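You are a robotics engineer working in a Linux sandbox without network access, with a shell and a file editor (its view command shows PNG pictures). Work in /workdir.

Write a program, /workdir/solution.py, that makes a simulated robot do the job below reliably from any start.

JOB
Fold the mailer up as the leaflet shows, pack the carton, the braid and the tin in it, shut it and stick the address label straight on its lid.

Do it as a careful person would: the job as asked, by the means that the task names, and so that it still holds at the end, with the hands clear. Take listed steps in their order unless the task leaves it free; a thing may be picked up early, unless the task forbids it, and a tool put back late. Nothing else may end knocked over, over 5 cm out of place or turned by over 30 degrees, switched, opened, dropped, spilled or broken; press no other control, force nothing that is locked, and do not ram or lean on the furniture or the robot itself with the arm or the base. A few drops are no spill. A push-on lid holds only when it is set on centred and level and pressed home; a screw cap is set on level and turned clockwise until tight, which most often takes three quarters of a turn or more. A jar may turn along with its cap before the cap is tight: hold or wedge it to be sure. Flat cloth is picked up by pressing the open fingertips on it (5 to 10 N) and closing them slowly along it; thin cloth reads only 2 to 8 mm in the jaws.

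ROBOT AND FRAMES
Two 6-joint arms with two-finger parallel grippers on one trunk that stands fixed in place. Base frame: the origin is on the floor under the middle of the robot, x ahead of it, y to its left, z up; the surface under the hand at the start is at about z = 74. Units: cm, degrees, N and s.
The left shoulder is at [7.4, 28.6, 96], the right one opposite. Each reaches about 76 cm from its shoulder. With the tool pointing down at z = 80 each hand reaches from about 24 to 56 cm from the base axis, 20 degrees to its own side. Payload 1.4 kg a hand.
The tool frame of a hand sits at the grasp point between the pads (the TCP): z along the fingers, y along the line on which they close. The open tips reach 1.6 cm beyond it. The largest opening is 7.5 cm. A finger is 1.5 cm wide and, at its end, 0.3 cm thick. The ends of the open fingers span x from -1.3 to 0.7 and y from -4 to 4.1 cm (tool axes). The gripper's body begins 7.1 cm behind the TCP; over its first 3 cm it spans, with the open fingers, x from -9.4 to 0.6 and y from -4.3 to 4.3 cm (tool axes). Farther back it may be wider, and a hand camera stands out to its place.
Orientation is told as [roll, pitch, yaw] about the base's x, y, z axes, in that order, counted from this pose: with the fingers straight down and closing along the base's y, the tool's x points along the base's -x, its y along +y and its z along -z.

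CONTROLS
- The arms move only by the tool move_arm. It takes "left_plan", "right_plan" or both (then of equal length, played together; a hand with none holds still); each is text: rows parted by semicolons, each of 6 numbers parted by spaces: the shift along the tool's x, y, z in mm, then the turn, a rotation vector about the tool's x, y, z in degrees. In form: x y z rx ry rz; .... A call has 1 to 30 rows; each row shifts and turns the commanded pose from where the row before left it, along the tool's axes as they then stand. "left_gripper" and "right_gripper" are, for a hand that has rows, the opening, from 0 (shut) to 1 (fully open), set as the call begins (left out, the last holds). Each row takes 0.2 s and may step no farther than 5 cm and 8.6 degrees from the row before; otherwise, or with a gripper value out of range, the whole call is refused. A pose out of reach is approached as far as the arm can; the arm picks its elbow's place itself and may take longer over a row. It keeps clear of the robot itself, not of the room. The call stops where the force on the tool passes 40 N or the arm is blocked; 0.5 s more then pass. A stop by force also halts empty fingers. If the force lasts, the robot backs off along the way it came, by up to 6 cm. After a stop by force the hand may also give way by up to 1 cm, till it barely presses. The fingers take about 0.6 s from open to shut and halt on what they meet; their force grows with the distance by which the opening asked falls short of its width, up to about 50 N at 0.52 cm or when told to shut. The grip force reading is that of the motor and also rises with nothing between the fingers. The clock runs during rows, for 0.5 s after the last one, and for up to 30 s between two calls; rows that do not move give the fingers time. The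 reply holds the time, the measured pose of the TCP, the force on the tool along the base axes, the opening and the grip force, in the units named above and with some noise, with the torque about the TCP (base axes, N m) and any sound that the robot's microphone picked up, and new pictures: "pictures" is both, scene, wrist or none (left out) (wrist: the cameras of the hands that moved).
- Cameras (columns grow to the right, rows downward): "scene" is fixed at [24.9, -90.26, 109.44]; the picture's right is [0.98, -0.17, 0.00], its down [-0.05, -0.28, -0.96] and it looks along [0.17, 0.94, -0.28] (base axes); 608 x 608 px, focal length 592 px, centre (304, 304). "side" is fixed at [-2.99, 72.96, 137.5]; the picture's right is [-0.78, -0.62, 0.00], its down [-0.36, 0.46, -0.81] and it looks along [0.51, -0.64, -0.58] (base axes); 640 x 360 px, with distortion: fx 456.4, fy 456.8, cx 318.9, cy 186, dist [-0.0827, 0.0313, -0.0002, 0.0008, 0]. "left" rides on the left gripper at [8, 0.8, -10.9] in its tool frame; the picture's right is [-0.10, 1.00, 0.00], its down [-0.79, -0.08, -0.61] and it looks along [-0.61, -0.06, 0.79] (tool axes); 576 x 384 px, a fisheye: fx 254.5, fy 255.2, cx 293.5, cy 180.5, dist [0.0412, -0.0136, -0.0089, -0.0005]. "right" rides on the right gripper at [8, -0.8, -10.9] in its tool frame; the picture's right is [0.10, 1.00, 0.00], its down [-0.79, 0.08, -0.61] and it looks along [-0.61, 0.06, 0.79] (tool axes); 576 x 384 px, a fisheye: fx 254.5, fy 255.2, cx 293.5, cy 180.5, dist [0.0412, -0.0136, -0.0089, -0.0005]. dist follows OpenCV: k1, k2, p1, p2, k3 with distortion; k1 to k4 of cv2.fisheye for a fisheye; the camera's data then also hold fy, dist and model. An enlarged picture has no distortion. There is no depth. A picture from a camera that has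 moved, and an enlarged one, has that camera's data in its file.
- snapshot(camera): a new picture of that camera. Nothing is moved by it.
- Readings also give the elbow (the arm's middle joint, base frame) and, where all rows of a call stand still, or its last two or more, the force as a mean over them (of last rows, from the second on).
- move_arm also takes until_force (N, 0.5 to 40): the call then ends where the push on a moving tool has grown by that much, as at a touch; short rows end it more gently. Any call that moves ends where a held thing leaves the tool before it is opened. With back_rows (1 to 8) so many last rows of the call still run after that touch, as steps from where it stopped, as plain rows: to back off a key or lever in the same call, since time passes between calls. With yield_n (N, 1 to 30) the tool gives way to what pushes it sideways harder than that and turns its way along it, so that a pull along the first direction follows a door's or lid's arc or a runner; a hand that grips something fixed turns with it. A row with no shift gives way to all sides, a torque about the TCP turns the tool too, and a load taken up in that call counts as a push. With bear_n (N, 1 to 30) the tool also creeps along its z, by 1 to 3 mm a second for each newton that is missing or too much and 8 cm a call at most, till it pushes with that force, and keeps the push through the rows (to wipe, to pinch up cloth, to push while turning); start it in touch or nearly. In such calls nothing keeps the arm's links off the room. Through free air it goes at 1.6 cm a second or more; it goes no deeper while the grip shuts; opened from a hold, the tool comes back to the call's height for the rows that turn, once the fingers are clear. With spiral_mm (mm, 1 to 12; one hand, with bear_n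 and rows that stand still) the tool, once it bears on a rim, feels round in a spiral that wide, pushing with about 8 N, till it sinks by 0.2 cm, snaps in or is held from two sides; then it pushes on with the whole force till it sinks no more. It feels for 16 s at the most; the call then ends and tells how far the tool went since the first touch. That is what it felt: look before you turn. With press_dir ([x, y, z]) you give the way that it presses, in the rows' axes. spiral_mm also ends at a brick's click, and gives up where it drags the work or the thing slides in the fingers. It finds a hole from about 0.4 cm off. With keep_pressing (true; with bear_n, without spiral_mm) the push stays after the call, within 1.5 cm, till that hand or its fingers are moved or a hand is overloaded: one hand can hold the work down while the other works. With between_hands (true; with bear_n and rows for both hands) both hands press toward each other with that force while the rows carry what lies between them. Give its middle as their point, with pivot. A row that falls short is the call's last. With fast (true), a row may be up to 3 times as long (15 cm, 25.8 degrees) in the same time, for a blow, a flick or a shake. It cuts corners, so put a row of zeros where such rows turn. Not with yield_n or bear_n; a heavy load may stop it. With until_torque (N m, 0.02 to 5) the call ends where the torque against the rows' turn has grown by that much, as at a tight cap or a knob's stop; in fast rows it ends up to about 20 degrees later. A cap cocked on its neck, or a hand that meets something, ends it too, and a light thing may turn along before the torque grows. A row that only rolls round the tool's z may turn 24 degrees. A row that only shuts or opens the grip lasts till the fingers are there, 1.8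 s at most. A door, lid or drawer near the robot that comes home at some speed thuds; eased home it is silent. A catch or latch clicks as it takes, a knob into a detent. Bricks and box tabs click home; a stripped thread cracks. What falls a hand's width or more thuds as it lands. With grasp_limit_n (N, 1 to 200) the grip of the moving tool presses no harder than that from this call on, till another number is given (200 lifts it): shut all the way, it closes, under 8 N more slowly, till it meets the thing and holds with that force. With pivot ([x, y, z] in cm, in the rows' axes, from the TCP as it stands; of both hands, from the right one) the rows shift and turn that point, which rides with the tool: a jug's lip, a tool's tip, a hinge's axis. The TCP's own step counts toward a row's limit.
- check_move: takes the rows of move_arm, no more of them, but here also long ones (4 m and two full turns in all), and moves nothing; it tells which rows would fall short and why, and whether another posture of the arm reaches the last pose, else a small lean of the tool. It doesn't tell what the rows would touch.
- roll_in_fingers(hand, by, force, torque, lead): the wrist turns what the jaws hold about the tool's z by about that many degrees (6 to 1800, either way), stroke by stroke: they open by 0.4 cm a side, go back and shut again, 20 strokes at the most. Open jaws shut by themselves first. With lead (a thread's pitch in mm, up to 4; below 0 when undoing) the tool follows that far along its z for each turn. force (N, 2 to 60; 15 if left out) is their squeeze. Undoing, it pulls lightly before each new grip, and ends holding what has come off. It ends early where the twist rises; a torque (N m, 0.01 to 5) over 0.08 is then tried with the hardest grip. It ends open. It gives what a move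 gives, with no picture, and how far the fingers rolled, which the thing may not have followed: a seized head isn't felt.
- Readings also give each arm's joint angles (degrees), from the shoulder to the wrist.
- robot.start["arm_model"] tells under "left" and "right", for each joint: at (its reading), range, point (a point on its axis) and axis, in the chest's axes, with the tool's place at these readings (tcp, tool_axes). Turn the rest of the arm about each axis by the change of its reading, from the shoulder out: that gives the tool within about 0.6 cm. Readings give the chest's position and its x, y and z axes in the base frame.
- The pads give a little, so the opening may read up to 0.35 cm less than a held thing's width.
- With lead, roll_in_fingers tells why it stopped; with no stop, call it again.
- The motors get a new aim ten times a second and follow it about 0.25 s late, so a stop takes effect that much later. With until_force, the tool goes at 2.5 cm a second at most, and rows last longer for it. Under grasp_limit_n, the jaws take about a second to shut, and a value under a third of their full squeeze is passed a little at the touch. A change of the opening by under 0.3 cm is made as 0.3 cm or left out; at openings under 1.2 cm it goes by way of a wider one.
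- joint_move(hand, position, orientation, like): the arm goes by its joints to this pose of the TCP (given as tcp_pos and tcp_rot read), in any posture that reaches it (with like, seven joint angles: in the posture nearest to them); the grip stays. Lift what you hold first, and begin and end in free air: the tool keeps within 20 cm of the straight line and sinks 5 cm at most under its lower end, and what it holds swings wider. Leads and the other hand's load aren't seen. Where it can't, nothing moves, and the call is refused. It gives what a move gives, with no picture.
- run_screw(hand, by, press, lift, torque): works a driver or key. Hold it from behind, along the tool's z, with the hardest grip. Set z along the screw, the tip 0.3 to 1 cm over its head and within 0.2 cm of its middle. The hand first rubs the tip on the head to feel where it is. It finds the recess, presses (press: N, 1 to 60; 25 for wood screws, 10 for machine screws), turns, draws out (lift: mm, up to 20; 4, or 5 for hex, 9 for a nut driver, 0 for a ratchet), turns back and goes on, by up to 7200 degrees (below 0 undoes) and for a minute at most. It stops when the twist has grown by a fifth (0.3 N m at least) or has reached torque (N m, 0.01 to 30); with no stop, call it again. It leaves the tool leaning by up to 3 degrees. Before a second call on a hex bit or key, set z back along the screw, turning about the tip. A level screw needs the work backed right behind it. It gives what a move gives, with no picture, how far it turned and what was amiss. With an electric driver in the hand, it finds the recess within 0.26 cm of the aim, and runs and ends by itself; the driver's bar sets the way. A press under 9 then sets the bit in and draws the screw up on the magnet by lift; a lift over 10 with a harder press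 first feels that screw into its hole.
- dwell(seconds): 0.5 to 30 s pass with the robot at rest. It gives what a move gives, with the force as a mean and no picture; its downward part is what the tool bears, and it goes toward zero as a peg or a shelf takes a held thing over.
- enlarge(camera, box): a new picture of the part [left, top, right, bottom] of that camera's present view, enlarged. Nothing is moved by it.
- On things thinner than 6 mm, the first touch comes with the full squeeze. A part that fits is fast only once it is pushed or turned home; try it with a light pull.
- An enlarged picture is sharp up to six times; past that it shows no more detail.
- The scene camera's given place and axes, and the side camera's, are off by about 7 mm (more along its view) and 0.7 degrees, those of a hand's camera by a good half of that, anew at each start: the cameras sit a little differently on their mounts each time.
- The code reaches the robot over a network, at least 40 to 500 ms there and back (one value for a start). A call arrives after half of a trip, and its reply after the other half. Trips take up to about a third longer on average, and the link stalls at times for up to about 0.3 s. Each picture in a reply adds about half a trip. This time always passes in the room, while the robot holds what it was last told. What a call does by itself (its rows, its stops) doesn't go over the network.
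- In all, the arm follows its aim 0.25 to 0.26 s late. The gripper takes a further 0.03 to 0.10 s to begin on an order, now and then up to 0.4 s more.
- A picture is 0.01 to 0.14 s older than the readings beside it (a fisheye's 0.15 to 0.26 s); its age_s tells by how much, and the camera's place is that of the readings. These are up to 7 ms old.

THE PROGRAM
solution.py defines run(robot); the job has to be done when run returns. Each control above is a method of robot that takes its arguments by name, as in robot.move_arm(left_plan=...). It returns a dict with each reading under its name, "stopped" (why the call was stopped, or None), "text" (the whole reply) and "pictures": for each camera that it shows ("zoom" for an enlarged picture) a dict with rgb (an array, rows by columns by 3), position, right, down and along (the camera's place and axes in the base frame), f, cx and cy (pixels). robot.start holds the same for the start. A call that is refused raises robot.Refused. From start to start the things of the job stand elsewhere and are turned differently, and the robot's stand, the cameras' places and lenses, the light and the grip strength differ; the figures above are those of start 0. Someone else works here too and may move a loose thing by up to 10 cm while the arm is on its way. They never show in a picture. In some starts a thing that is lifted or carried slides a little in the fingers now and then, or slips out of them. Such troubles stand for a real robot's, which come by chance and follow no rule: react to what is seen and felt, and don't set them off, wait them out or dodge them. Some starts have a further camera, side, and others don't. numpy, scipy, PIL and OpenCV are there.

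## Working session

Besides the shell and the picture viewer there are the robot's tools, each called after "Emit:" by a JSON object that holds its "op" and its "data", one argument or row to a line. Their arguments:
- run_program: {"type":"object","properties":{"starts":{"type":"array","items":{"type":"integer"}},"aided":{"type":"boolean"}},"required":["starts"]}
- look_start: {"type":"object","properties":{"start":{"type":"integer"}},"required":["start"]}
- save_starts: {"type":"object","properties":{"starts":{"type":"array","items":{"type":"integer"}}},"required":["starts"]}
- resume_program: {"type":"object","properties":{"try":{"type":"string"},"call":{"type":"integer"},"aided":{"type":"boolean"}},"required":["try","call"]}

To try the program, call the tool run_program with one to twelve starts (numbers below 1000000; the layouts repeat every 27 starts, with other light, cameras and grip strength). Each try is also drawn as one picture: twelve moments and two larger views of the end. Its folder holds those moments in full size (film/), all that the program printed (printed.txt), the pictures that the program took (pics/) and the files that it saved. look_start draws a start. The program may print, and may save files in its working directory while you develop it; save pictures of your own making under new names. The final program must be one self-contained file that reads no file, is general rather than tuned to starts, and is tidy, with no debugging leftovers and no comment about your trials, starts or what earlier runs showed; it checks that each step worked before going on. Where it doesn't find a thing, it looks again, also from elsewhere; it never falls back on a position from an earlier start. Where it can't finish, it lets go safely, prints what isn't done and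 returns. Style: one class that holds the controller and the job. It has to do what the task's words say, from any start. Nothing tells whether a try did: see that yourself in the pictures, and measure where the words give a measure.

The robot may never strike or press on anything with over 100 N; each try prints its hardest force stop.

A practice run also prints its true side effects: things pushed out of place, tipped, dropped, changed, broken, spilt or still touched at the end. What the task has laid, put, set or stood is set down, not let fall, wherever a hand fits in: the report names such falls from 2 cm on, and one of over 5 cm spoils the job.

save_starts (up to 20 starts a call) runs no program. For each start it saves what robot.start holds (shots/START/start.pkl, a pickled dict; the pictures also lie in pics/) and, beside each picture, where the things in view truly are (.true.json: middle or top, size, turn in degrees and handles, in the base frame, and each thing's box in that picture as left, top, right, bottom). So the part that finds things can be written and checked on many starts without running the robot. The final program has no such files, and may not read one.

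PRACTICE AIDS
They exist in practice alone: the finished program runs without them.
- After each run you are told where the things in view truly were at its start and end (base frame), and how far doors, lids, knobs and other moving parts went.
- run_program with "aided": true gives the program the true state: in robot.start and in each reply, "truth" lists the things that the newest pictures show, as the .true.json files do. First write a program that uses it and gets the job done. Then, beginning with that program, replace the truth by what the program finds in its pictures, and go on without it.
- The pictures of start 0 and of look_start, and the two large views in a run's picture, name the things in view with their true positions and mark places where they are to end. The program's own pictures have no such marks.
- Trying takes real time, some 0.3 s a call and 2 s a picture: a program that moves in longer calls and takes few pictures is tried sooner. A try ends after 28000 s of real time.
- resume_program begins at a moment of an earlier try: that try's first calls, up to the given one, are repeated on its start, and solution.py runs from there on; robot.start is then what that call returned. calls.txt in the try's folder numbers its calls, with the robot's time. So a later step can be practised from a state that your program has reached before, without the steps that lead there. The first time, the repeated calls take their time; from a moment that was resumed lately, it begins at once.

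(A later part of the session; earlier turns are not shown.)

```bash
cd /workdir; sed -n 1,160p src/1_core.py; cat src/2_drag.py
```

```text
class Trouble(Exception):
    """A step did not work."""


class Blocked(Trouble):
    """A move was stopped on its way."""


class MailerJob:
    """Controls the two arms and does the job."""

    def __init__(self, robot):
        self.robot, self.reply = robot, robot.start
        chest = np.array(robot.start['chest position'])
        self.arms = {}
        for hand in HANDS:
            model = robot.start['arm_model'][hand]
            self.arms[hand] = {
                'at': np.array(model['at'])[JOINTS], 'range': np.array(model['range'])[JOINTS],
                'points': np.array(model['point'])[JOINTS] + chest, 'axes': unit(np.array(model['axis'])[JOINTS]),
                'tcp': np.array(model['tcp']) + chest,
                'tool': Rotation.from_matrix(np.array(model['tool_axes']).T).as_matrix()}
            self.arms[hand]['home'] = self.inverse(hand, np.array([38, -31 * SIDE[hand], 82]), np.diag([-1, 1, -1.]))[0]
        self.errors = {hand: USUAL_ERRORS.copy() for hand in HANDS}
        self.command = {hand: self.reading(hand) for hand in HANDS}
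        self.aim = {hand: self.where(hand) for hand in HANDS}
        self.doubts = {hand: [] for hand in HANDS}
        self.sightings, self.mounts, self.browns = [], [], {}
        self.place = np.array([0, 0, -90.])
        self.angles = {}
        self.clicks = self.edge = 0
        self.pinned = self.holding = self.carrying = self.tray = self.feeder = self.working_place = None

    # ------------------------------------------------------------ arms

    def forward(self, hand, joints):
        """The tool's pose, and the joints' axes and places, at these joint angles."""
        arm, turn, shift, axes, points = self.arms[hand], np.eye(3), np.zeros(3), [], []
        for axis, point, angle in zip(arm['axes'], arm['points'], joints - arm['at']):
            axes.append(turn @ axis)
            points.append(turn @ point + shift)
            turn = turn @ spin(axis * angle)
            shift = points[-1] - turn @ point
        return turn @ arm['tcp'] + shift, turn @ arm['tool'], np.array(axes), np.array(points)

    def inverse(self, hand, tcp, tool, joints=None, margin=1):
        """Joint angles for a pose, and by how much they miss it."""
        arm = self.arms[hand]
        joints = np.array([0, 20, 80, 80, 90, 0.]) if joints is None else joints
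        for _ in range(60):
            now, now_tool, axes, points = self.forward(hand, joints)
            miss = np.r_[tcp - now, 20 * np.radians(spin_of(tool @ now_tool.T))]
            if np.linalg.norm(miss) < .005:
                break
            slope = np.r_[np.cross(axes, now - points).T, 20 * axes.T]
            step = np.degrees(np.linalg.solve(slope.T @ slope + .5 * np.eye(6), slope.T @ miss))
            step *= min(1, 20 / np.abs(step).max())
            joints = np.clip(joints + step, arm['range'][:, 0] + margin, arm['range'][:, 1] - margin)
        return joints, np.linalg.norm(miss)

    def weight_on(self, hand, joints):
        """The torques (N m) that the arm's own weight puts on its joints."""
        tcp, tool, axes, points = self.forward(hand, joints)
        masses = np.array([0, 1.2, 1, .4, .4, .7])
        centres = np.array([points[0], points[1:3].mean(0), points[2:4].mean(0), points[4], points[4],
                            tcp - 12 * tool[:, 2]])
        return np.array([axes[i] @ np.cross(masses[i:] @ (centres[i:] - points[i]), -.098 * Z) for i in range(6)])

    @staticmethod
    def deflection(errors, torques):
        """How far the joints truly stand from their readings under these torques."""
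        return errors[:6] + np.r_[0, errors[12:16], 0] * torques

    def reading(self, hand):
        turn = Rotation.from_euler('xyz', self.reply[f'{hand}_tcp_rot'], degrees=True).as_matrix()
        return np.array(self.reply[f'{hand}_tcp_pos']), turn * [-1, 1, -1]

    def joints(self, hand):
        return self.inverse(hand, *self.reading(hand), np.array(self.reply[f'{hand}_joint angles'])[JOINTS], 0)[0]

    def truly(self, hand, joints, torques, errors):
        """The tool's true place and axes at these joint readings."""
        tcp, tool = self.forward(hand, joints + self.deflection(errors, torques))[:2]
        return tcp + errors[16:], tool

    def where(self, hand):
        """The tool's true pose in the base frame."""
        joints = self.joints(hand)
        return self.truly(hand, joints, self.weight_on(hand, joints), self.errors[hand]) + (np.zeros(6),)

    def posture(self, hand, target, joints=None, margin=1):
        """The true joint angles for a pose of the base frame, and by how much they miss it."""
        return self.inverse(hand, target[0] - self.errors[hand][16:], target[1], joints, margin)

    def to_base(self, target, place=None):
        origin, axes = frame_of(self.place if place is None else place)
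        return origin + axes @ target[0], axes @ target[1], (target[2].reshape(2, 3) @ axes.T).ravel()

    def to_mailer(self, target):
        origin, axes = frame_of(self.place)
        return axes.T @ (target[0] - origin), axes.T @ target[1], (target[2].reshape(2, 3) @ axes).ravel()

    def leeway(self, hand, targets, place=None):
        """The least room (cm) that the arm has in these poses, 3 degrees of a joint's range counting as 1 cm."""
        joints, least = None, np.inf
        for target in targets:
            tcp, tool, _ = self.to_base(target, place)
            joints, miss = self.posture(hand, (tcp, tool), joints, 0)
            if miss > .1:
                return -miss
            centres = np.r_[tcp + HAND_BALLS[:, :3] @ tool.T, self.forward(hand, joints)[3][3:5]]
            rooms = [np.linalg.norm(np.maximum(0, np.abs(centres - BEAM[0]) - BEAM[1]), axis=1), centres[:, 2] - TABLE]
            if self.feeder is not None:
                outside = [-cv2.pointPolygonTest(np.float32(self.feeder), tuple(centre[:2]), True) for centre in centres]
                rooms.append(np.hypot(np.maximum(0, outside), np.maximum(0, centres[:, 2] - TABLE - FEEDER)))
            least = min(least, (np.array(rooms) - np.r_[HAND_BALLS[:, 3], 3.5, 3.5]).min() + 1.5,
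                        np.abs(self.arms[hand]['range'].T - joints).min() / 3)
        return least

    def reaches(self, hand, targets, place=None):
        """Whether the arm reaches these poses with its joints well inside their ranges."""
        joints = None
        for target in targets:
            joints, miss = self.posture(hand, self.to_base(target, place), joints, 6)
            if miss > .1:
                return False
        return True

    def least_pitch(self, hand, targets_at, pitches, place=None):
        """The first of the pitches at which the arm reaches all of targets_at(pitch)."""
        for pitch in pitches:
            if self.reaches(hand, targets_at(pitch), place):
                return pitch
        raise Trouble(f'the {hand} hand cannot reach its work')

    def hover(self, hand, point, axes, place=None):
        """A pose in the air that leans toward the hand's shoulder as far as it must to be reached."""
        origin, frame = frame_of(self.place if place is None else place)
        lean = unit(np.cross(Z, (self.arms[hand]['points'][0] - origin) @ frame - point))
        tilt = self.least_pitch(hand, lambda tilt: [pose(point, spin(lean * tilt) @ axes)], [*range(0, 61, 5), -10, -20], place)
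        return pose(point, spin(lean * tilt) @ axes)

    def aside(self, hand, u=14, v=-3, z=16, place=None):
        """A pose beside the box from which the hand's camera sees it."""
        return self.hover(hand, (SIDE[hand] * u, v, z), across(hand, 0, 12), place)

    def command_for(self, hand, target, joints):
        """The pose to ask for so that the soft arm gets to the target and pushes as it says."""
        (joints, miss), wrench = self.posture(hand, target, joints), target[2]
        if miss > .5:
            raise Trouble(f'a pose is out of the {hand} hand\'s reach')
        tcp, _, axes, points = self.forward(hand, joints)
        push = (np.cross(axes, tcp - points) @ wrench[:3] + axes @ wrench[3:]) / 100
        sag = self.deflection(self.errors[hand], self.weight_on(hand, joints) - push)
        return self.forward(hand, joints - sag + np.degrees(push / STIFFNESS))[:2], joints

    def drive(self, ways, grip=None, step=3.0, hold=0, **options):
        """Moves the hands through poses of the base frame, in rows no longer than step."""

    # ------------------------------------------------------------ placing the blank

    def look_around(self):
        """Brings the hands over the table and takes the first pictures."""
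        def station(x, y, z, axes):
            return {hand: self.to_base(pose((SIDE[hand] * y, x, z), axes(hand)), (0, 0, -90)) for hand in HANDS}

        stations = [station(30, 13, 25, across),
                    station(36, 20, 20, lambda hand: along(hand, 0, 10)),
                    station(33, 24, 21, lambda hand: across(hand, 0, -8))]
        ways = {}
        for hand in HANDS:
            now, goal = self.joints(hand), self.posture(hand, stations[0][hand])[0]
            ways[hand] = [self.forward(hand, now + (goal - now) * t)[:2] + (np.zeros(6),) for t in (.25, .5, .75)]
        self.drive(ways, step=4)
        for _ in range(2):
            views = self.survey(stations)
            self.edge = table_edge(views, self.place)
            things = slate_things(views, self.place, self.edge)
            self.log('== edge', self.edge)
            sides = [[thing for thing in things if g * (thing[:, 1].mean() - self.place[1]) > 15] for g in (-1, 1)]
            if all(sides):
                self.tray, self.feeder = (min(side, key=lambda thing: np.linalg.norm(thing.mean(0) - self.place[:2]))
                                          for side in sides)
                self.log('== things', self.tray.mean(0), self.feeder.mean(0))
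                return
            stations = [station(32, 16, 27, across), station(38, 30, 24, lambda hand: across(hand, 0, -8))]
        raise Trouble('the tray and the label feeder were not both found')

    def crowding(self, places, outline):
        """By how much points (u + iv) of the mailer, at each of these places, come too near the tray and the feeder."""
        spots = (places[..., :2] @ [1, 1j])[..., None] + np.exp(1j * np.radians(places[..., 2:])) * outline
        rows, columns = np.clip(spots.real * 4, 0, 399).astype(int), np.clip(spots.imag * 4 + 300, 0, 599).astype(int)
        total = 0
        for thing, room in ((self.tray, 1), (self.feeder, 2)):
            inside = cv2.fillPoly(np.zeros((400, 600), np.uint8), [np.int32(thing[:, ::-1] * 4 + [300, 0])], 1)
            distance = (ndimage.distance_transform_edt(1 - inside) - ndimage.distance_transform_edt(inside)) / 4
            total = total + np.maximum(0, room - distance[rows, columns].min(-1)) ** 1.5
        return total

    def free_place(self, outline, x, y):
        """A place near (x, y), square to the robot, at which these points of the mailer have room."""
        places = np.stack(np.meshgrid(x + np.arange(-.5, 2.1, .5), np.arange(-16, 16.1, .5), np.arange(-100, -79, 2.5)), -1)
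        cost = 12 * self.crowding(places, outline) + np.abs(places - [x, y, -90]) @ [3, 1, .7]
        return places.reshape(-1, 3)[cost.argmin()]

    def sliding_path(self, goal):
        """Places through which the blank gets toward the goal without sweeping anything aside.

        The blank may turn less than the fingers do; the path ends early where that would be a risk.
        """
        detours = np.stack(np.meshgrid(np.arange(-8, 7, 2), np.arange(-8, 9, 2), [-.35, 0, .35]), -1).reshape(-1, 3)
        vias = (self.place + goal) / 2 + detours * [1, 1, goal[2] - self.place[2]]
        paths = np.concatenate([np.linspace(self.place, vias, 7, axis=1), np.linspace(vias, goal, 7, axis=1)[:, 1:]], 1)
        crowding, lagging = (self.crowding(paths - lag * (paths - self.place) * Z, BLANK) for lag in (0, .5))
        cost = 10 * (crowding.sum(1) + lagging[:, :7].sum(1)) + np.abs(detours) @ [1, 1, 6] + 5 * np.maximum(0, 33 - vias[:, 0])
        best = cost.argmin()
        safe = np.maximum.accumulate(lagging[best])[::3] < crowding[best].max() + 1
        return paths[best, ::3][:max(3, safe.sum())]

    def press_points(self, path):
        """Two points of the blank, one for each hand, that stay in easy reach all along the path."""
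        card = np.zeros((200, 200), np.uint8)
        for name, panel in PANELS.items():
            if self.angles.get(name, 0) < 10:
                cv2.fillPoly(card, [np.int32(np.array(panel[3])[:, ::-1] * 3 + 100)], 1)
        card, best = cv2.erode(card, np.ones((9, 9))), (np.inf, None)
        for u, v, slant in np.ndindex(7, 6, 7):
            line = spin(Z * (10 * slant - 30 - 90 - (path[0, 2] + path[-1, 2]) / 2))[:, 0]
            points = {hand: np.array([2 * u - 6, 2 * v - 6, CARD]) + SIDE[hand] * 9.5 * line for hand in HANDS}
            if all(card[tuple(np.int32(point[:2] * 3 + 100))] for point in points.values()):
                cost = .1 * np.hypot(2 * u - 6, 2 * v - 9) + .3 * abs(slant - 3)
                for hand, point in points.items():
                    spots = np.array([origin + axes @ point for origin, axes in map(frame_of, path)])
                    far = np.linalg.norm(spots[:, :2] - self.arms[hand]['points'][0, :2], axis=1).max()
                    cost += max(0, far - 46) ** 1.5 / 2 + 2 * max(0, 30 - spots[:, 0].min())
                best = min(best, (cost, points), key=lambda choice: choice[0])
        return best[1]

    def slide(self, path):
        """Drags the flat blank along a path with a fingertip of each hand."""
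        square, ways = (0, 0, -90), {}
        for hand, point in self.press_points(path).items():
            spots = [spin(Z * 90) @ (origin + axes @ point - TABLE * Z) for origin, axes in map(frame_of, path)]

            def at(k, up=0, push=(0, 0, 0), hand=hand, spots=spots):
                pitch = self.least_pitch(hand, lambda p: [pose(spots[k] + z * Z, across(hand, 12, p)) for z in (0, 6)],
                                         range(0, 46, 5), square)
                return self.to_base(pose(spots[k] + up * Z, across(hand, 12, pitch), tip_for(pitch), push), square)

            pulls = [7 * step / max(.4, np.linalg.norm(step)) - 8 * Z for step in np.diff(spots, axis=0)]
            last = len(spots) - 1
            ways[hand] = ([at(0, 7), at(0, 1)], [at(0, -.2), at(0, -.1, -8 * Z), at(0, -.1, pulls[0])],
                          [at(k + 1, -.1, pull) for k, pull in enumerate(pulls)],
                          [at(last, -.1, -8 * Z), at(last, .3), at(last, 1), at(last, 8)])
        for k, (step, hold) in enumerate(((3, 0), (.4, 0), (1, 1), (3, 0))):
            self.drive({hand: ways[hand][k] for hand in HANDS}, {hand: 0 for hand in HANDS}, step, hold)

    def station(self, u, v, z, axes):
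        return {hand: self.to_base(pose((SIDE[hand] * u, v, z), axes(hand))) for hand in HANDS}

    def square_up(self):
        """Brings the blank to its working place and calibrates the arms there."""
        elbow_room = [u + 1j * v for u in (-23, 19) for v in range(-10, 17, 2)]
        goal = self.free_place(np.r_[BLANK, elbow_room], np.clip(39, self.place[0] - 12, self.place[0] + 6), 0)
        near, slack = np.array([1, 1, 3]), np.array([.4, .4, 4])
        for attempt in range(9):
            if (np.abs(goal - self.place) < near * (1 + (attempt > 4))).all():
                self.survey([self.station(15, -4, 11, lambda hand: along(hand, 0, 15)),
                             self.station(9, -6, 12, lambda hand: along(hand, 25, -5)),
                             self.station(12, -1, 10, lambda hand: across(hand, 35, 0)),
                             self.station(10, 2, 12, lambda hand: across(hand, 10, 25))])
                if (np.abs(goal - self.place) < 2.5 * near).all():
                    self.working_place = self.place
                    return
            path = self.sliding_path(goal + np.clip(goal - self.place, -slack, slack))
            self.slide(path)
            self.place = path[-1]
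            self.survey([self.station(11, -6, 17, lambda hand: across(hand, 5, -5))])
        raise Trouble('the blank would not slide to its working place')

    def keep_square(self):
        """Brings the blank back if it has left its working place."""
        if (np.abs(self.place - self.working_place) > [2, 3, 8]).any():
            self.drive({hand: self.swing(hand, self.aside(hand)) for hand in HANDS})
            self.square_up()
```

```bash
cd /workdir; cat src/3_fold.py
```

```text
    # ------------------------------------------------------------ folding the box

    def measure(self, hands, name, candidates):
        """Looks at one crease and gives its angle."""
        views = [self.view(hand) for hand in hands]
        for _ in range(2):
            self.angles[name] = likeliest(views, self.place, self.angles, name, candidates)
            self.find_mailer(views, [name])
        return self.angles[name]

    def astray(self, hand):
        """How far the hand is from where it was sent."""
        return np.linalg.norm(self.where(hand)[0] - self.aim[hand][0])

    def bite(self, hand, at, edge, gap, force=12):
        """Catches a flat flap's edge with a finger pad and bends it up far enough to stay off the table."""
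        self.go(hand, at(0, edge + .45, 8, up=9), grip=gap)
        for _ in range(3):
            self.go(hand, at(0, edge + .45, 8, up=1.2))
            self.go(hand, at(0, edge + .45, 8), at(0, edge + .45, 8, down=12), step=.3)
            self.work(hand, at(0, edge, 8, inward=force, down=9), step=.3, hold=1)
            self.work(hand, at(0, edge, 8, inward=force, down=1),
                      *[at(a, edge, 8, inward=force, onward=3) for a in (10, 20, 30, 40)])
            caught = self.astray(hand) < 2.2
            self.work(hand, at(40, edge, 8, inward=3, onward=3), at(36, edge + 1.2, 8), at(15, edge + 1.2, 15))
            if caught:
                break

    def fold_back_ear(self, hand):
        """Gets under a back ear and folds it right over, while the other hand holds the blank down."""
        g, v, edge, gap = SIDE[hand], 7.5, 4.65, 4.5

        def path(pitch):
            return arc((g * EAR, v, 0), g * U, across(hand, 0, pitch), gap, tip_for(pitch)[0])

        def corners(pitch):
            return [path(pitch)(0, edge, 8), path(pitch)(0, edge, 8, up=9), path(pitch)(90, edge, 28)]

        at = path(self.least_pitch(hand, corners, range(5, 41, 5)))
        self.pin(OTHER[hand], -g * 2.5, v)
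        if self.angles.get(f'{hand} back ear', 0) < 12:
            self.bite(hand, at, edge, gap)
        else:
            self.go(hand, at(15, edge + 1.2, 20, up=8), at(15, edge + 1.2, 20), grip=gap)
        self.go(hand, at(4, edge + .7, 28), at(7, edge - .4, 28), *[at(a, edge - .8, 28) for a in (20, 35, 50)],
                *[at(a, edge - 1.1, 28 + (a - 65) / 12, up=.15) for a in range(65, 166, 20)],
                at(180, edge - 1.1, 37, down=3, up=.6), step=1, hold=2)
        self.peek(hand)
        self.go(hand, *[at(a, edge - .5, 30, up=.3) for a in (150, 120, 90, 65)], at(65, edge + 4, 20), step=2)
        self.unpin()

    def crease_back_ear(self, hand):
        """Creases a back ear so that it springs back to stand upright."""
        for _ in range(5):
            self.keep_square()
            with self.warily():
                self.fold_back_ear(hand)
            self.go(OTHER[hand], self.aside(OTHER[hand], 8, 2, 11))
            if self.measure(HANDS, f'{hand} back ear', range(0, 111, 5)) > 65:
                return
        raise Trouble(f'the {hand} back ear would not fold')

    def park(self, hand, axes, u=18, v=-3, z=14):
        self.go(hand, pose((SIDE[hand] * u, v, z), axes))

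    def fold_front_wall(self):
        """Gets under the front wall and folds it well over toward the base, where it is kept for a while."""
        edge, gap = LID - WALL, 4.5
        first, at = (arc((u, -WALL, 0), -V, along('right', 30), gap, .7) for u in (3, 6))
        self.drive({'right': self.swing('right', pose((18, -3, 14), across('right', 10)))})
        self.park('right', along('right'), v=-9)
        if self.angles.get('front', 0) < 25:
            self.pin('left', 1.5, 0, 30)
            self.bite('right', first, edge, gap, 15)
            self.unpin(3)
        else:
            self.go('right', at(15, edge + 1.2, 20, up=8), grip=gap)
        self.pin('left', -4, 2.5, 15, above=3)
        self.work('right', at(12, edge + 1.2, 20), at(6.5, edge + .7, 20), at(6.5, edge - .4, 20),
                  *[at(a, edge - .9, 20, onward=4) for a in (14, 22, 35, 50, 70, 85, 100)],
                  *[at(a, edge - 1.2, 20 + (a - 100) / 4, onward=push) for a, push in ((115, 4), (130, 6), (145, 10))],
                  step=1, hold=1)
        self.robot.dwell(seconds=20)
        self.peek('right')
        self.work('right', *[at(a, edge - 1, 20 + max(0, a - 100) / 4) for a in range(130, 54, -15)],
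                  at(55, edge + 2.5, 10, up=4), step=2)
        self.unpin()

    def stand_front_wall(self):
        """Creases the front wall so that it springs back to stand nearly upright."""
        for _ in range(4):
            self.keep_square()
            with self.warily():
                self.fold_front_wall()
            if self.measure(HANDS, 'front', range(0, 91, 5)) > 60:
                self.park('left', across('left', 15))
                self.park('left', along('left', 22), 14, -8)
                return
        raise Trouble('the front wall would not fold')

    def on_front_wall(self, hand, u, z, push=(0, 0, 0)):
        """The pose in which the jaws straddle the front wall and hold it nearly upright."""
        turn = spin(U * 3)
        return pose(turn @ (SIDE[hand] * u, 0, z) - WALL * V, turn @ along(hand, 40), (-.6, 0, TIP), push)

    def fold_front_ear(self, hand):
        """Sweeps a front ear inward and pinches it flat while the other hand holds the wall; tells if it was caught."""
        g, holder, gap, radius, turn = SIDE[hand], OTHER[hand], 4.8, 3.3, spin(U * 3)

        def at(angle, up=0):
            return pose(turn @ (g * (EAR + radius * cos(angle)), radius * sin(angle), 3) + (0, -WALL, up),
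                        turn @ along(hand, np.interp(angle, (-35, 60), (22, 40))), (-.6, -g * gap / 2, TIP))

        hold, pinch = self.on_front_wall(holder, 3, 4.5), self.on_front_wall(hand, 5.8, 3)
        self.move({holder: [self.on_front_wall(holder, 3, 11)], hand: [lifted(at(-35, 8), -2 * V)]}, {holder: 4, hand: gap})
        self.go(holder, hold)
        self.go(holder, hold, grip=0, hold=4, grasp_limit_n=40)
        self.move({holder: [self.on_front_wall(holder, 3, 4.5, -7 * Z)], hand: [lifted(at(-35), -2 * V)]}, step=1.5)
        self.go(hand, *[at(a) for a in range(-30, 136, 15)], step=1)
        self.go(hand, pinch, grip=0, hold=4, step=.5, grasp_limit_n=25)
        self.listen(self.robot.dwell(seconds=1.5))
        caught = self.gap(hand) > .37
        self.log('== pinch', self.gap(hand))
        self.go(hand, pinch, *[at(a) for a in range(135, 59, -15)], at(60, 8), grip=gap, step=1.5)
        self.go(holder, hold)
        self.go(holder, hold, hold, hold, self.on_front_wall(holder, 3, 11), grip=3)
        return caught

    def crease_front_ear(self, hand):
        """Creases a front ear so that it springs back square to the front wall."""
        name = f'{hand} front ear'
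        for _ in range(3):
            with self.warily():
                if self.fold_front_ear(hand):
                    self.angles[name] = 94
            self.look(HANDS, ['front', name])
            if self.angles[name] > 60:
                return
        raise Trouble(f'the {name} would not fold')

    def on_back_ear(self, hand, angle, pitch, down=0, back=0):
        """The pose in which the jaws straddle a back ear while the back wall stands at this angle."""
        axes = across(hand, 0, pitch)
        return pose(spin(U * angle) @ (SIDE[hand] * EAR, 4.6, 2.8) + (0, WALL, CARD / 2) - back * axes[:, 2], axes,
                    (0, 0, 0), -down * Z)

    def take_by_ear(self, hand, angle, pitch):
        """Pinches a back ear while the back wall stands at this angle."""
        for gap in (3, 4.5, 6):
            self.go(hand, *[self.on_back_ear(hand, angle, pitch, back=back) for back in (7, 3)], grip=gap)
            self.go(hand, self.on_back_ear(hand, angle, pitch), step=1)
            self.go(hand, self.on_back_ear(hand, angle, pitch), grip=0, hold=4, grasp_limit_n=200)
            if .08 < self.gap(hand) < .7:
                return
            self.go(hand, *[self.on_back_ear(hand, angle, pitch, back=back) for back in (0, 0, 0, 9)], grip=gap)
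            self.angles['back'] = angle
            self.look([hand], [f'{hand} back ear'])
        raise Trouble(f'the {hand} back ear was missed')

    def raise_back_wall(self):
        """Turns the back wall upright by its ears, hand over hand; the left hand then keeps it there."""
        self.move({hand: [pose((SIDE[hand] * 14, -4, 16), along(hand)), pose((SIDE[hand] * 13, 0, 15), across(hand, 0, 10))]
                   for hand in HANDS})
        angle, before = 0, None
        for hand, until in (('left', 36), ('right', 72), ('left', 89)):
            first = self.least_pitch(hand, lambda p: [self.on_back_ear(hand, angle, p, back=b) for b in (0, 6)],
                                     range(45 - until + angle, 46, 3))
            self.take_by_ear(hand, angle, first)
            if before:
                self.go(OTHER[hand], before(), before(), before(), before(back=7), grip=3)
            self.go(hand, *[self.on_back_ear(hand, a, first + a - angle, 3) for a in np.linspace(angle, until, 5)], step=1)
            self.peek(hand)
            before = lambda back=0, state=(hand, until, first + until - angle): self.on_back_ear(*state, back=back)
            angle = until
        self.holding = 'left', before()
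        self.hold(9)
        self.go('right', self.aside('right'))
        for _ in range(4):
            self.angles['back'] = 87
            self.look(['right'], ['back'])
            if self.angles['back'] > 84.5:
                return
            turn, (tcp, axes, _) = spin(U * min(12, 88 - self.angles['back'])), self.holding[1]
            self.holding = 'left', (WALL * V + turn @ (tcp - WALL * V), turn @ axes, np.zeros(6))
            self.hold(9)
        raise Trouble('the back wall would not stand up')

    def held(self, down, roll=0, inward=0):
        """The holding hand's pose when it presses the box down or rolls it up on its own side."""
        hand, (tcp, axes, _) = self.holding
        edge, turn = SIDE[hand] * OUTER * U, spin(V * SIDE[hand] * roll)
        return edge + turn @ (tcp - edge), turn @ axes, np.r_[-SIDE[hand] * inward, 0, -down, 0, 0, 0]

    def hold(self, down, roll=0):
        self.go(self.holding[0], self.held(down, roll), step=1)

    def let_go(self, hand, *onward, gap=3):
        """Opens the jaws where they are, lifts them off the wall that they held and goes on."""
        here = lifted(self.to_mailer(self.aim[hand]), 0)
        self.go(hand, here)
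        self.go(hand, here, here, here, lifted(here, (0, -1.5, 8.5)), *onward, grip=gap, step=2.5)

    def on_side(self, hand, u, z, tilt=0, gap=0):
        """The pose with the inner fingertip at a point, leaning back far enough to clear the lid."""
        return pose((SIDE[hand] * u, .4, z), across(hand, tilt, 32), (0, SIDE[hand] * gap / 2, TIP))

    def round_side(self, hand, z, angle, radius, *rest):
        """The same, with the point given by its angle and radius from a crease of the outer wall."""
        return self.on_side(hand, OUTER + radius * cos(angle), z + radius * sin(angle), *rest)

    def roll_side(self, hand):
        """Gets under a side strip while the other hand tips the box, and stands it up against the ears."""
        holder, gap = OTHER[hand], 5.4

        def at(*place):
            return self.round_side(hand, *place)

        self.move({hand: [self.on_side(hand, 20, 13, 25), self.on_side(hand, 26, 8, 40)],
                   holder: [self.held(3), self.held(2, 8)]}, {hand: 0})
        self.go(hand, self.on_side(hand, 26, 2.6, 45), self.on_side(hand, 22.4, 2.6, 45), step=1.5)
        self.move({hand: [at(0, 14, 13, 45)], holder: [self.held(3), self.held(12)]}, step=1)
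        self.go(hand, *[at(0, a, 13, 45) for a in (22, 33, 45)], step=1.5)
        self.peek(hand)
        self.go(hand, at(0, 50, 12.8, 40, gap), grip=gap, step=1)
        self.go(hand, at(0, 65, 12.5, 38, gap), at(0, 80, 11.5, 35, gap), at(0, 87, 10.5, 35, gap), step=1.5)
        self.move({hand: [at(HEIGHT, *place, gap) for place in ((100, 3.1, 35), (120, 3.3, 32), (140, 3.7, 27))],
                   holder: [self.held(12, 0, push) for push in (3, 5, 4)]}, step=1)
        self.angles.update({f'{hand} outer': 90, f'{hand} top': 34, f'{hand} inner': 12})
        self.locate([self.view(hand)], ['lid'])

    def seat_tab(self, hand):
        """Rolls the inner wall down between the open jaws and pinches it until its tab is in the slot."""
        gap = 5.4

        def palm(up, down=0):
            return pose((SIDE[hand] * 9.2, -4.4, HEIGHT + .35 + up), across(hand, 0, 41), (.6, 0, -7.1), -down * Z)

        self.move({hand: [self.on_side(hand, 4.6, 7.5, 13, gap)], OTHER[hand]: [self.held(12)]}, step=1)
        self.go(hand, *[self.on_side(hand, *place, gap) for place in ((4.5, 5.5, 5), (4.3, 3, 0), (4.3, 1.6, 0))], step=1)
        self.peek(hand)
        self.go(hand, self.on_side(hand, 6.7, 1.5, 0, 2.8), grip=2.8, hold=1, step=.7)
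        self.go(hand, self.on_side(hand, 8.8, 1.5), grip=0, hold=5, grasp_limit_n=30)
        self.peek(hand)
        seated, clicks = self.gap(hand) < 1.3, self.clicks
        if seated:
            self.go(hand, self.on_side(hand, 8.9, 1.5), self.on_side(hand, 8.9, 1.5), palm(1), grip=2, step=1)
            up, push = self.press(hand, palm, 18)
            for limit in (18, 24, 30, 30):
                if self.clicks > clicks:
                    break
                self.go(hand, palm(up, push), grip=0, hold=6, grasp_limit_n=limit)
                self.go(hand, palm(up + .1, push), grip=2, hold=2)
        self.let_go(hand)
        return seated

    def press_side(self, hand):
        """Presses a rolled side wall home from above."""
        g = SIDE[hand]

        def top(up, down=0):
            return pose((g * 8.8, 0, HEIGHT + .15 + up), along(hand, 4, 8), push=-down * Z)

        self.go(hand, lifted(top(4), 2 * g * U), top(2), top(1.2), grip=0)
        up, _ = self.press(hand, top, 22, .3)
        self.go(hand, top(up), top(3), lifted(top(5), 4 * g * U), pose((g * 13, -1.5, 13), across(hand, 0, 25)))

    def gather_side(self, hand):
        """Stands a side wall that has sprung back up again, with the open jaws round its top."""
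        self.go(hand, self.on_side(hand, 17, 14, 45, OPENING), self.on_side(hand, 17, 9, 45, OPENING), grip=OPENING)
        self.move({hand: [self.on_side(hand, 4.4, 9.2, 45, OPENING)], OTHER[hand]: [self.held(12, 0, 4)]}, step=1.5)
        self.go(hand, self.on_side(hand, 5.1, 8.5, 35, 5.4), grip=5.4, step=.5)

    def stands_firm(self, hand):
        """Nudges a side wall, which makes it spring open unless it is locked, and looks at it."""
        self.gather_side(hand)
        self.let_go(hand, self.aside(hand), gap=OPENING)
        return likeliest([self.view(hand)], self.place, self.angles, f'{hand} outer', (30, 50, 70, 90)) == 90

    def lock_side(self, hand):
        """Rolls the inner wall in and presses it down until its tab clicks."""
        clicks = self.clicks
        self.move({hand: [self.on_side(hand, 5.4, 8.9, 20, 5.4)], OTHER[hand]: [self.held(12, 0, 2)]}, step=1)
        self.angles.update({f'{hand} {name}': 90 for name in ('outer', 'top', 'inner')})
        for attempt in range(8):
            try:
                if attempt:
                    self.gather_side(hand)
                if self.seat_tab(hand):
                    self.press_side(hand)
            except Blocked:
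                self.hold(12)
                self.let_go(hand)
            if self.clicks > clicks:
                return
        if not self.stands_firm(hand):
            raise Trouble(f'the {hand} side wall would not lock')

    def take_by_side(self, hand):
        """Pinches a finished side wall."""
        grip = self.on_side(hand, 9, 3)
        self.go(hand, lifted(grip, (0, -1.5, 8)), grip=4)
        self.go(hand, grip, step=1.5)
        self.go(hand, grip, grip=0, hold=4, grasp_limit_n=200)
        if self.gap(hand) < .5:
            raise Trouble(f'the {hand} side wall was missed')
        self.holding = hand, grip

    def change_hands(self):
        """The right hand takes the box over and slides it to where the left strip has room."""
        self.take_by_side('right')
        self.let_go('left', self.aside('left'))
        self.angles.update(back=88, front=88)
        self.look(['left'], ['lid'])
        room = [u + 1j * v for u in range(-37, 13, 2) for v in range(-8, 7, 2)]
        self.shift_box(self.free_place(room, 38.5, 0))
        self.look(['left'], ['lid'])

    def shift_box(self, goal):
        """Slides the box over the table with the right hand, which holds it; the left one keeps beside it."""
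        places = np.linspace(self.place, goal, 5)
        self.drive({'right': [self.to_base(self.held(0), place) for place in places],
                    'left': [self.to_base(self.aside('left', place=place), place) for place in places]}, step=1.5, hold=2)
        self.place = np.array(goal, float)
```

```bash
cd /workdir; cat src/4_pack.py src/5_lid.py
```

```text
    # ------------------------------------------------------------ packing

    def roomy_place(self, outline, poses, enough):
        """The place near the present one that keeps an outline clear and leaves enough leeway in the poses, and its cost."""
        places = np.stack(np.meshgrid(np.arange(36, 47, 1.5), np.arange(-14, 13, 2), np.arange(-112, -83, 4)), -1).reshape(-1, 3)
        places = np.r_[[self.place], places]
        costs = 2 * self.crowding(places, outline) + np.abs(places - self.place) @ [.03, .03, .015] + .3
        costs[0] -= .3
        best, poses = (np.inf, None), list(poses)
        for k in np.argsort(costs):
            lack = 0
            for n, (hand, target) in enumerate(poses):
                if costs[k] + lack >= best[0]:
                    poses.insert(0, poses.pop(max(0, n - 1)))
                    break
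                lack = max(lack, enough - self.leeway(hand, [target], places[k]))
            best = min(best, (costs[k] + lack, k), key=lambda choice: choice[0])
        return places[best[1]], best[0]

    def set_box_aside(self):
        """Slides the finished box to where both hands have room to pack and shut it, and lets go of it."""
        self.angles.update(back=89.5, front=89, lid=0)
        room = [u + 1j * v for u in range(-13, 18, 2) for v in range(-6, 7, 2)]
        self.go('left', self.aside('left'), grip=OPENING)
        self.shift_box(self.roomy_place(room, self.hard_poses(), 4)[0])
        self.go('left', self.aside('left', 27, -5))
        self.let_go('right', self.aside('right'))
        self.holding = None
        self.look(HANDS, ['lid'])

    def sight_good(self, name, near=False):
        """Where, and how high, the right camera sees one of the goods outside the box, if it does."""
        view = self.view('right')
        mailer = cv2.dilate(cover(view, mailer_rims(self.place, self.angles)), np.ones((15, 15)))
        place, floor, share = find_good(view, good_evidence(view, name) * (1 - mailer), name, TRAY, near)
        self.log('== good', name, place, round(floor, 2), round(share, 2))
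        return place if share > .12 else None, floor

    def search_good(self, name):
        """Looks over the tray and round it until one of the goods is seen; gives its place."""
        middle, shoulder = (self.tray.min(0) + self.tray.max(0)) / 2, self.arms['right']['points'][0, :2]
        beside = self.to_base(pose((19, -3, 0), np.eye(3)))[0][:2]
        for spot in [*(middle + [(-5, 0), (-14, 2), (6, 3), (7, -9), (-8, -10)]), beside]:
            out, reach = unit(spot - shoulder), np.linalg.norm(spot - shoulder)
            place = np.r_[shoulder + out * np.clip(reach, 28, 48), np.degrees(np.arctan2(*out[::-1])) - 90]

            def at(pitch):
                return pose(19 * Z, across('right', 0, pitch))

            pitch = self.least_pitch('right', lambda p: [at(p)], np.arange(np.clip(2 * (reach - 28), -25, 0), 46, 5), place)
            self.drive({'right': self.swing('right', at(pitch), place)}, {'right': OPENING}, step=4)
            place = self.sight_good(name)[0]
            if place is not None:
                return place
        return None

    @staticmethod
    def on_good(u, v, z):
        """The pose that holds one of the goods with its underside's middle at a point."""
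        return pose((u, v - .2, z + .7), across('right', 0, 34))

    def holds_good(self, name):
        return abs(self.gap('right') - GOODS[name][0][0]) < .7

    def pick_good(self, name, place):
        """Closes in on one of the goods, looking again on the way, and lifts it; tells whether that worked."""
        def ease(place):
            turn = self.aim['right'][1].T @ self.to_base(self.on_good(0, 0, 0), place)[1]
            return min(6, self.leeway('right', [self.on_good(0, 0, z) for z in (0, 4)], place)) - .01 * np.linalg.norm(spin_of(turn))

        def at(up):
            tcp, axes, _ = self.on_good(0, 0, floor + up)
            return self.hover('right', tcp + TIP * axes[:, 2], axes, place)

        floor = TRAY
        for look, up in enumerate((7, 3.2, 3.2, 3.2, 3.2)):
            place = max((place + turn * Z for turn in range(0, 360, 20 if name == 'tin' else 180)), key=ease)
            self.drive({'right': self.swing('right', at(up), place)}, {'right': GOODS[name][0][0] + 1.8})
            seen, floor = self.sight_good(name, near=True)
            if seen is None:
                return False
            change = np.r_[seen[:2] - place[:2], 0 if name == 'tin' else (seen[2] - place[2] + 90) % 180 - 90]
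            place = place + change
            if look and (np.abs(change) < [1, 1, 10]).all():
                break
        else:
            return False
        self.go('right', at(2), at(0), place=place, step=.7, hold=1)
        self.go('right', at(0), place=place, grip=0, hold=9, grasp_limit_n=7)
        if not self.holds_good(name):
            self.go('right', at(0), at(0), at(0), at(7), place=place, grip=OPENING)
            return False
        self.carrying = name
        self.go('right', at(1), at(2), at(4), at(9), place=place, step=2)
        return True

    def set_good_down(self, name, u, floor):
        """Carries one of the goods over the side wall and sets it down toward the back, clear of the tuck."""
        self.drive({'right': self.swing('right', self.on_good(22, 0, 10))})
        self.look()
        if not self.holds_good(name):
            raise Trouble(f'the {name} slipped out of the fingers')
        self.go('right', self.on_good(13, -1, 10), self.on_good(u, -1, 9.5), self.on_good(u, .1, 8.5))
        self.go('right', self.on_good(u, .1, floor + 6), self.on_good(u, .1, floor + 2), step=1.2)
        self.go('right', self.on_good(u, .9, floor + .9), self.on_good(u, .9, floor + .1), step=.5, hold=1)
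        self.carrying = None
        self.go('right', *[self.on_good(u, .9, floor + .1)] * 3, self.on_good(u, .7, floor + 2), self.on_good(u, .1, 8),
                self.on_good(u + 3, -1, 10), self.aside('right', 10, -7, 13), grip=GOODS[name][0][0] + .8, step=2)

    def lies_in_box(self, name, floor):
        """Looks into the box from above; tells whether one of the goods lies there."""
        looking = [self.hover('right', point, along('right')) for point in ((10, -7, 13), (0, -2, 13))]
        self.drive({'right': self.swing('right', self.aside('right', 10, -7, 13))})
        self.go('right', *looking, grip=OPENING)
        view, (origin, axes) = self.view('right'), frame_of(self.place)
        corners = origin + np.c_[rectangle(np.array([17, 10])), [floor + THICK] * 4] @ axes.T
        inside = cv2.fillPoly(np.zeros(view['light'].shape, np.uint8), [np.int32(project(view, corners))], 1) > 0
        place, _, share = find_good(view, np.where(inside, good_evidence(view, name, inside), -1), name, floor)
        self.log('== inside', name, (place[:2] - origin[:2]) @ axes[:2, :2], place[2] - self.place[2], round(share, 2))
        self.go('right', looking[0], self.aside('right', 15, -6))
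        return share > .25

    def pack_good(self, name, u, floor):
        """Takes one of the goods from the tray and sets it down in the box."""
        for _ in range(6):
            try:
                place = None if self.carrying else self.search_good(name)
                if place is not None and not self.pick_good(name, place):
                    continue
                if self.carrying:
                    self.set_good_down(name, u, floor)
            except Trouble:
                self.log('== trouble')
                self.carrying = self.carrying if self.holds_good(name) else None
                self.drive({'right': [raised_to(self.aim['right'], 12)]})
            if not self.carrying and self.lies_in_box(name, floor):
                return
        raise Trouble(f'the {name} could not be packed')

    def pack(self):
        self.pack_good('carton', -2.8, CARD)
        self.pack_good('braid', 3.1, CARD)
        self.pack_good('tin', -2.8, CARD + THICK)

    # ------------------------------------------------------------ shutting the lid

    def on_lid(self, point, axes, part=(0, 0, TIP), push=(0, 0, 0), **angles):
        """A pose that rides on the lid: the point as on the flat blank, the axes as for the upright lid."""
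        turn, shift = panel_frames({**self.angles, **angles})['lid']
        return pose(shift + turn @ point, turn @ spin(-90 * U) @ axes, part, push)

    def pinch_lid(self, hand, out=0, up=0, push=(0, 0, 0), **angles):
        """The pose in which the jaws straddle the lid's side, over its wing."""
        return self.on_lid((SIDE[hand] * (5.5 + out), LID + 6.2 + up, 0), along(hand, 68), push=push, **angles)

    def by_wing(self, hand, angle, out=0, up=0, gap=5.5):
        """The pose with the front fingertip on a wing that stands at this angle."""
        g = SIDE[hand]
        return self.on_lid((g * (WING + 3.8 * cos(angle) + out), LID + 5.8 + up, 3.8 * sin(angle)), along(hand, 68),
                           (0, g * gap / 2, TIP))

    def poke(self, name, u, v, force=0, off=0, **angles):
        """The pose with the right hand's shut fingertips on the outside of the lid or the tuck."""
        turn, shift = panel_frames({**self.angles, **angles})[name]
        return pose(shift + turn @ (u, v, -CARD / 2 - off), along('right', 35, 15), tip_for(35), force * turn[:, 2])

    def on_tuck(self, angle, lid=44, force=6, off=0):
        return self.poke('tuck', -3, TUCK + 4.8, force, off, lid=lid, tuck=angle)

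    def on_top(self, lid, force=0, off=0):
        return self.poke('lid', 1, TUCK - 1.5, force, off, lid=lid)

    def hard_poses(self):
        """The poses that are hardest to reach in packing the box and shutting it, each with its hand."""
        left = [self.pinch_lid('left', out, lid=lid) for out, lid in ((0, 0), (0, 60), (5, 60))]
        right = [self.on_tuck(0, off=3), self.on_tuck(70), self.on_tuck(125, 60), self.on_good(3, 0, 2), self.on_good(-3, 0, 9)]
        return ([(hand, self.by_wing(hand, -25, 0, up)) for hand in HANDS for up in (0, 4.3)]
                + [('left', target) for target in left] + [('right', target) for target in right])

    def take_by_lid(self):
        """The left hand comes down over the lid's side and pinches it."""
        self.go('left', lifted(self.pinch_lid('left', 4.5, 4.5), -7 * V), self.pinch_lid('left', 4, 4.5), grip=5)
        self.go('left', self.pinch_lid('left', 2, 1.5), self.pinch_lid('left', .6), step=2)
        self.go('left', self.pinch_lid('left', .6), grip=0, hold=4, grasp_limit_n=200)
        if self.gap('left') < .08:
            raise Trouble('the lid was missed')
        self.go('left', self.pinch_lid('left', .6, 0, -4 * Z))

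    def crease_wing(self, hand):
        """Sweeps a wing inward and pinches it flat on the lid."""
        for _ in range(3):
            self.go(hand, self.by_wing(hand, -25, 0, 4.3), self.by_wing(hand, -25), grip=5.5, step=2)
            self.go(hand, *[self.by_wing(hand, a) for a in range(-25, 136, 16)], step=1)
            self.go(hand, self.pinch_lid(hand), grip=0, hold=4, step=.5, grasp_limit_n=200)
            self.peek(hand)
            if self.gap(hand) > .37:
                return
            self.go(hand, *[self.pinch_lid(hand)] * 3, self.pinch_lid(hand, 2, 1.5), self.pinch_lid(hand, 4, 4.5), grip=5.5)
        raise Trouble(f'the {hand} wing would not fold')

    def crease_wings(self):
        """Creases both wings so that they spring back about square to the lid; the left hand keeps hold of it."""
        self.look(HANDS, ['lid'])
        self.take_by_lid()
        self.go('right', lifted(self.by_wing('right', 0, 0, 4.5), -7 * V), grip=5.5)
        self.crease_wing('right')
        self.go('left', self.pinch_lid('left', .6))
        self.go('left', *[self.pinch_lid('left', .6)] * 3, self.pinch_lid('left', 2, 1.5), self.pinch_lid('left', 4.5, 4.5), grip=4)
        self.crease_wing('left')
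        self.go('right', self.pinch_lid('right'), *[self.by_wing('right', a) for a in range(135, 74, -15)],
                self.by_wing('right', 75, 3), grip=5.5, step=1.5)
        self.angles.update({'left wing': 172, 'right wing': 102})

    def fold_tuck(self):
        """Brings the lid part way down and folds the tuck in behind the front wall; the left hand still holds the lid."""
        def holder(lid, against=(0, 0, 0)):
            return self.to_base(self.pinch_lid('left', 0, 0, -4 * Z - .8 * np.minimum(against, (0, 9, 0)), lid=lid), place)

        place, lid = self.place, 0
        for _ in range(4):
            self.drive({'left': [holder(a) for a in np.linspace(lid, 44, 7)],
                        'right': [self.to_base(lifted(self.on_tuck(0, force=0), (17, 0, 3)))]}, {'right': 0}, step=1.5)
            self.go('right', self.on_tuck(0, force=0, off=3), self.on_tuck(0, force=0, off=.5), step=2)
            for stage, step in (([(a, 44) for a in np.linspace(10, 125, 12)], 1), ([(125, a) for a in (48, 52, 56, 60)], .7)):
                self.drive({'right': [self.to_base(self.on_tuck(*state)) for state in stage],
                            'left': [holder(state[1], self.on_tuck(*state)[2][:3]) for state in stage]}, step=step, hold=1)
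            away = [self.on_tuck(112, 60, 0, 1), lifted(self.on_tuck(100, 60, 0, 1), 6 * Z),
                    self.hover('right', (5, -6, 16), along('right', 20, 10))]
            self.drive({'right': [self.to_base(target) for target in away], 'left': [holder(60)]})
            self.zoom((0, 0, 8))
            propped, self.angles['lid'] = self.where('left')[0][2] - self.aim['left'][0][2] > .2, 60
            if self.measure(['right'], 'tuck', [0, 20, 40, 60, 110]) > 85 and not propped:
                return
            lid = 60
        raise Trouble('the tuck would not go in')

    def shut_lid(self):
        """The right hand takes the lid over from the left one and presses it home."""
        self.go('right', self.on_top(60, 0, 2))
        self.go('right', self.on_top(60), self.on_top(62, 3), step=.7)
        pinch = lifted(self.to_mailer(self.aim['left']), 0)
        self.go('left', pinch, pinch, lifted(pinch, -5 * U), grip=2.2, step=1)
        self.go('left', lifted(pinch, (-6, 0, 5)), self.hover('left', (-15, -3, 16), along('left', 25)))
        self.angles.update({'tuck': 88, 'left wing': 100, 'right wing': 100})
        for force in (20, 25, 30):
            self.go('right', *[self.on_top(a, 3) for a in range(66, 85, 6)], step=.5)
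            self.press('right', lambda up, push: self.on_top(91, push, up), force)
            self.go('right', self.on_top(90), self.on_top(70, 0, 1), self.on_top(50, 0, 3), lifted(self.on_top(50, 0, 3), (5, 0, 3)))
            self.go('right', self.hover('right', (12, -3, 16), along('right', 15)), grip=OPENING)
            self.angles['lid'] = 91
            lid = likeliest(self.look(), self.place, self.angles, 'lid', range(55, 92, 4))
            self.log('== lid', lid)
            if lid > 80:
                return
            self.go('right', lifted(self.on_top(50, 0, 3), (5, 0, 3)), self.on_top(50, 0, 1), grip=0)
        raise Trouble('the lid would not stay shut')
```

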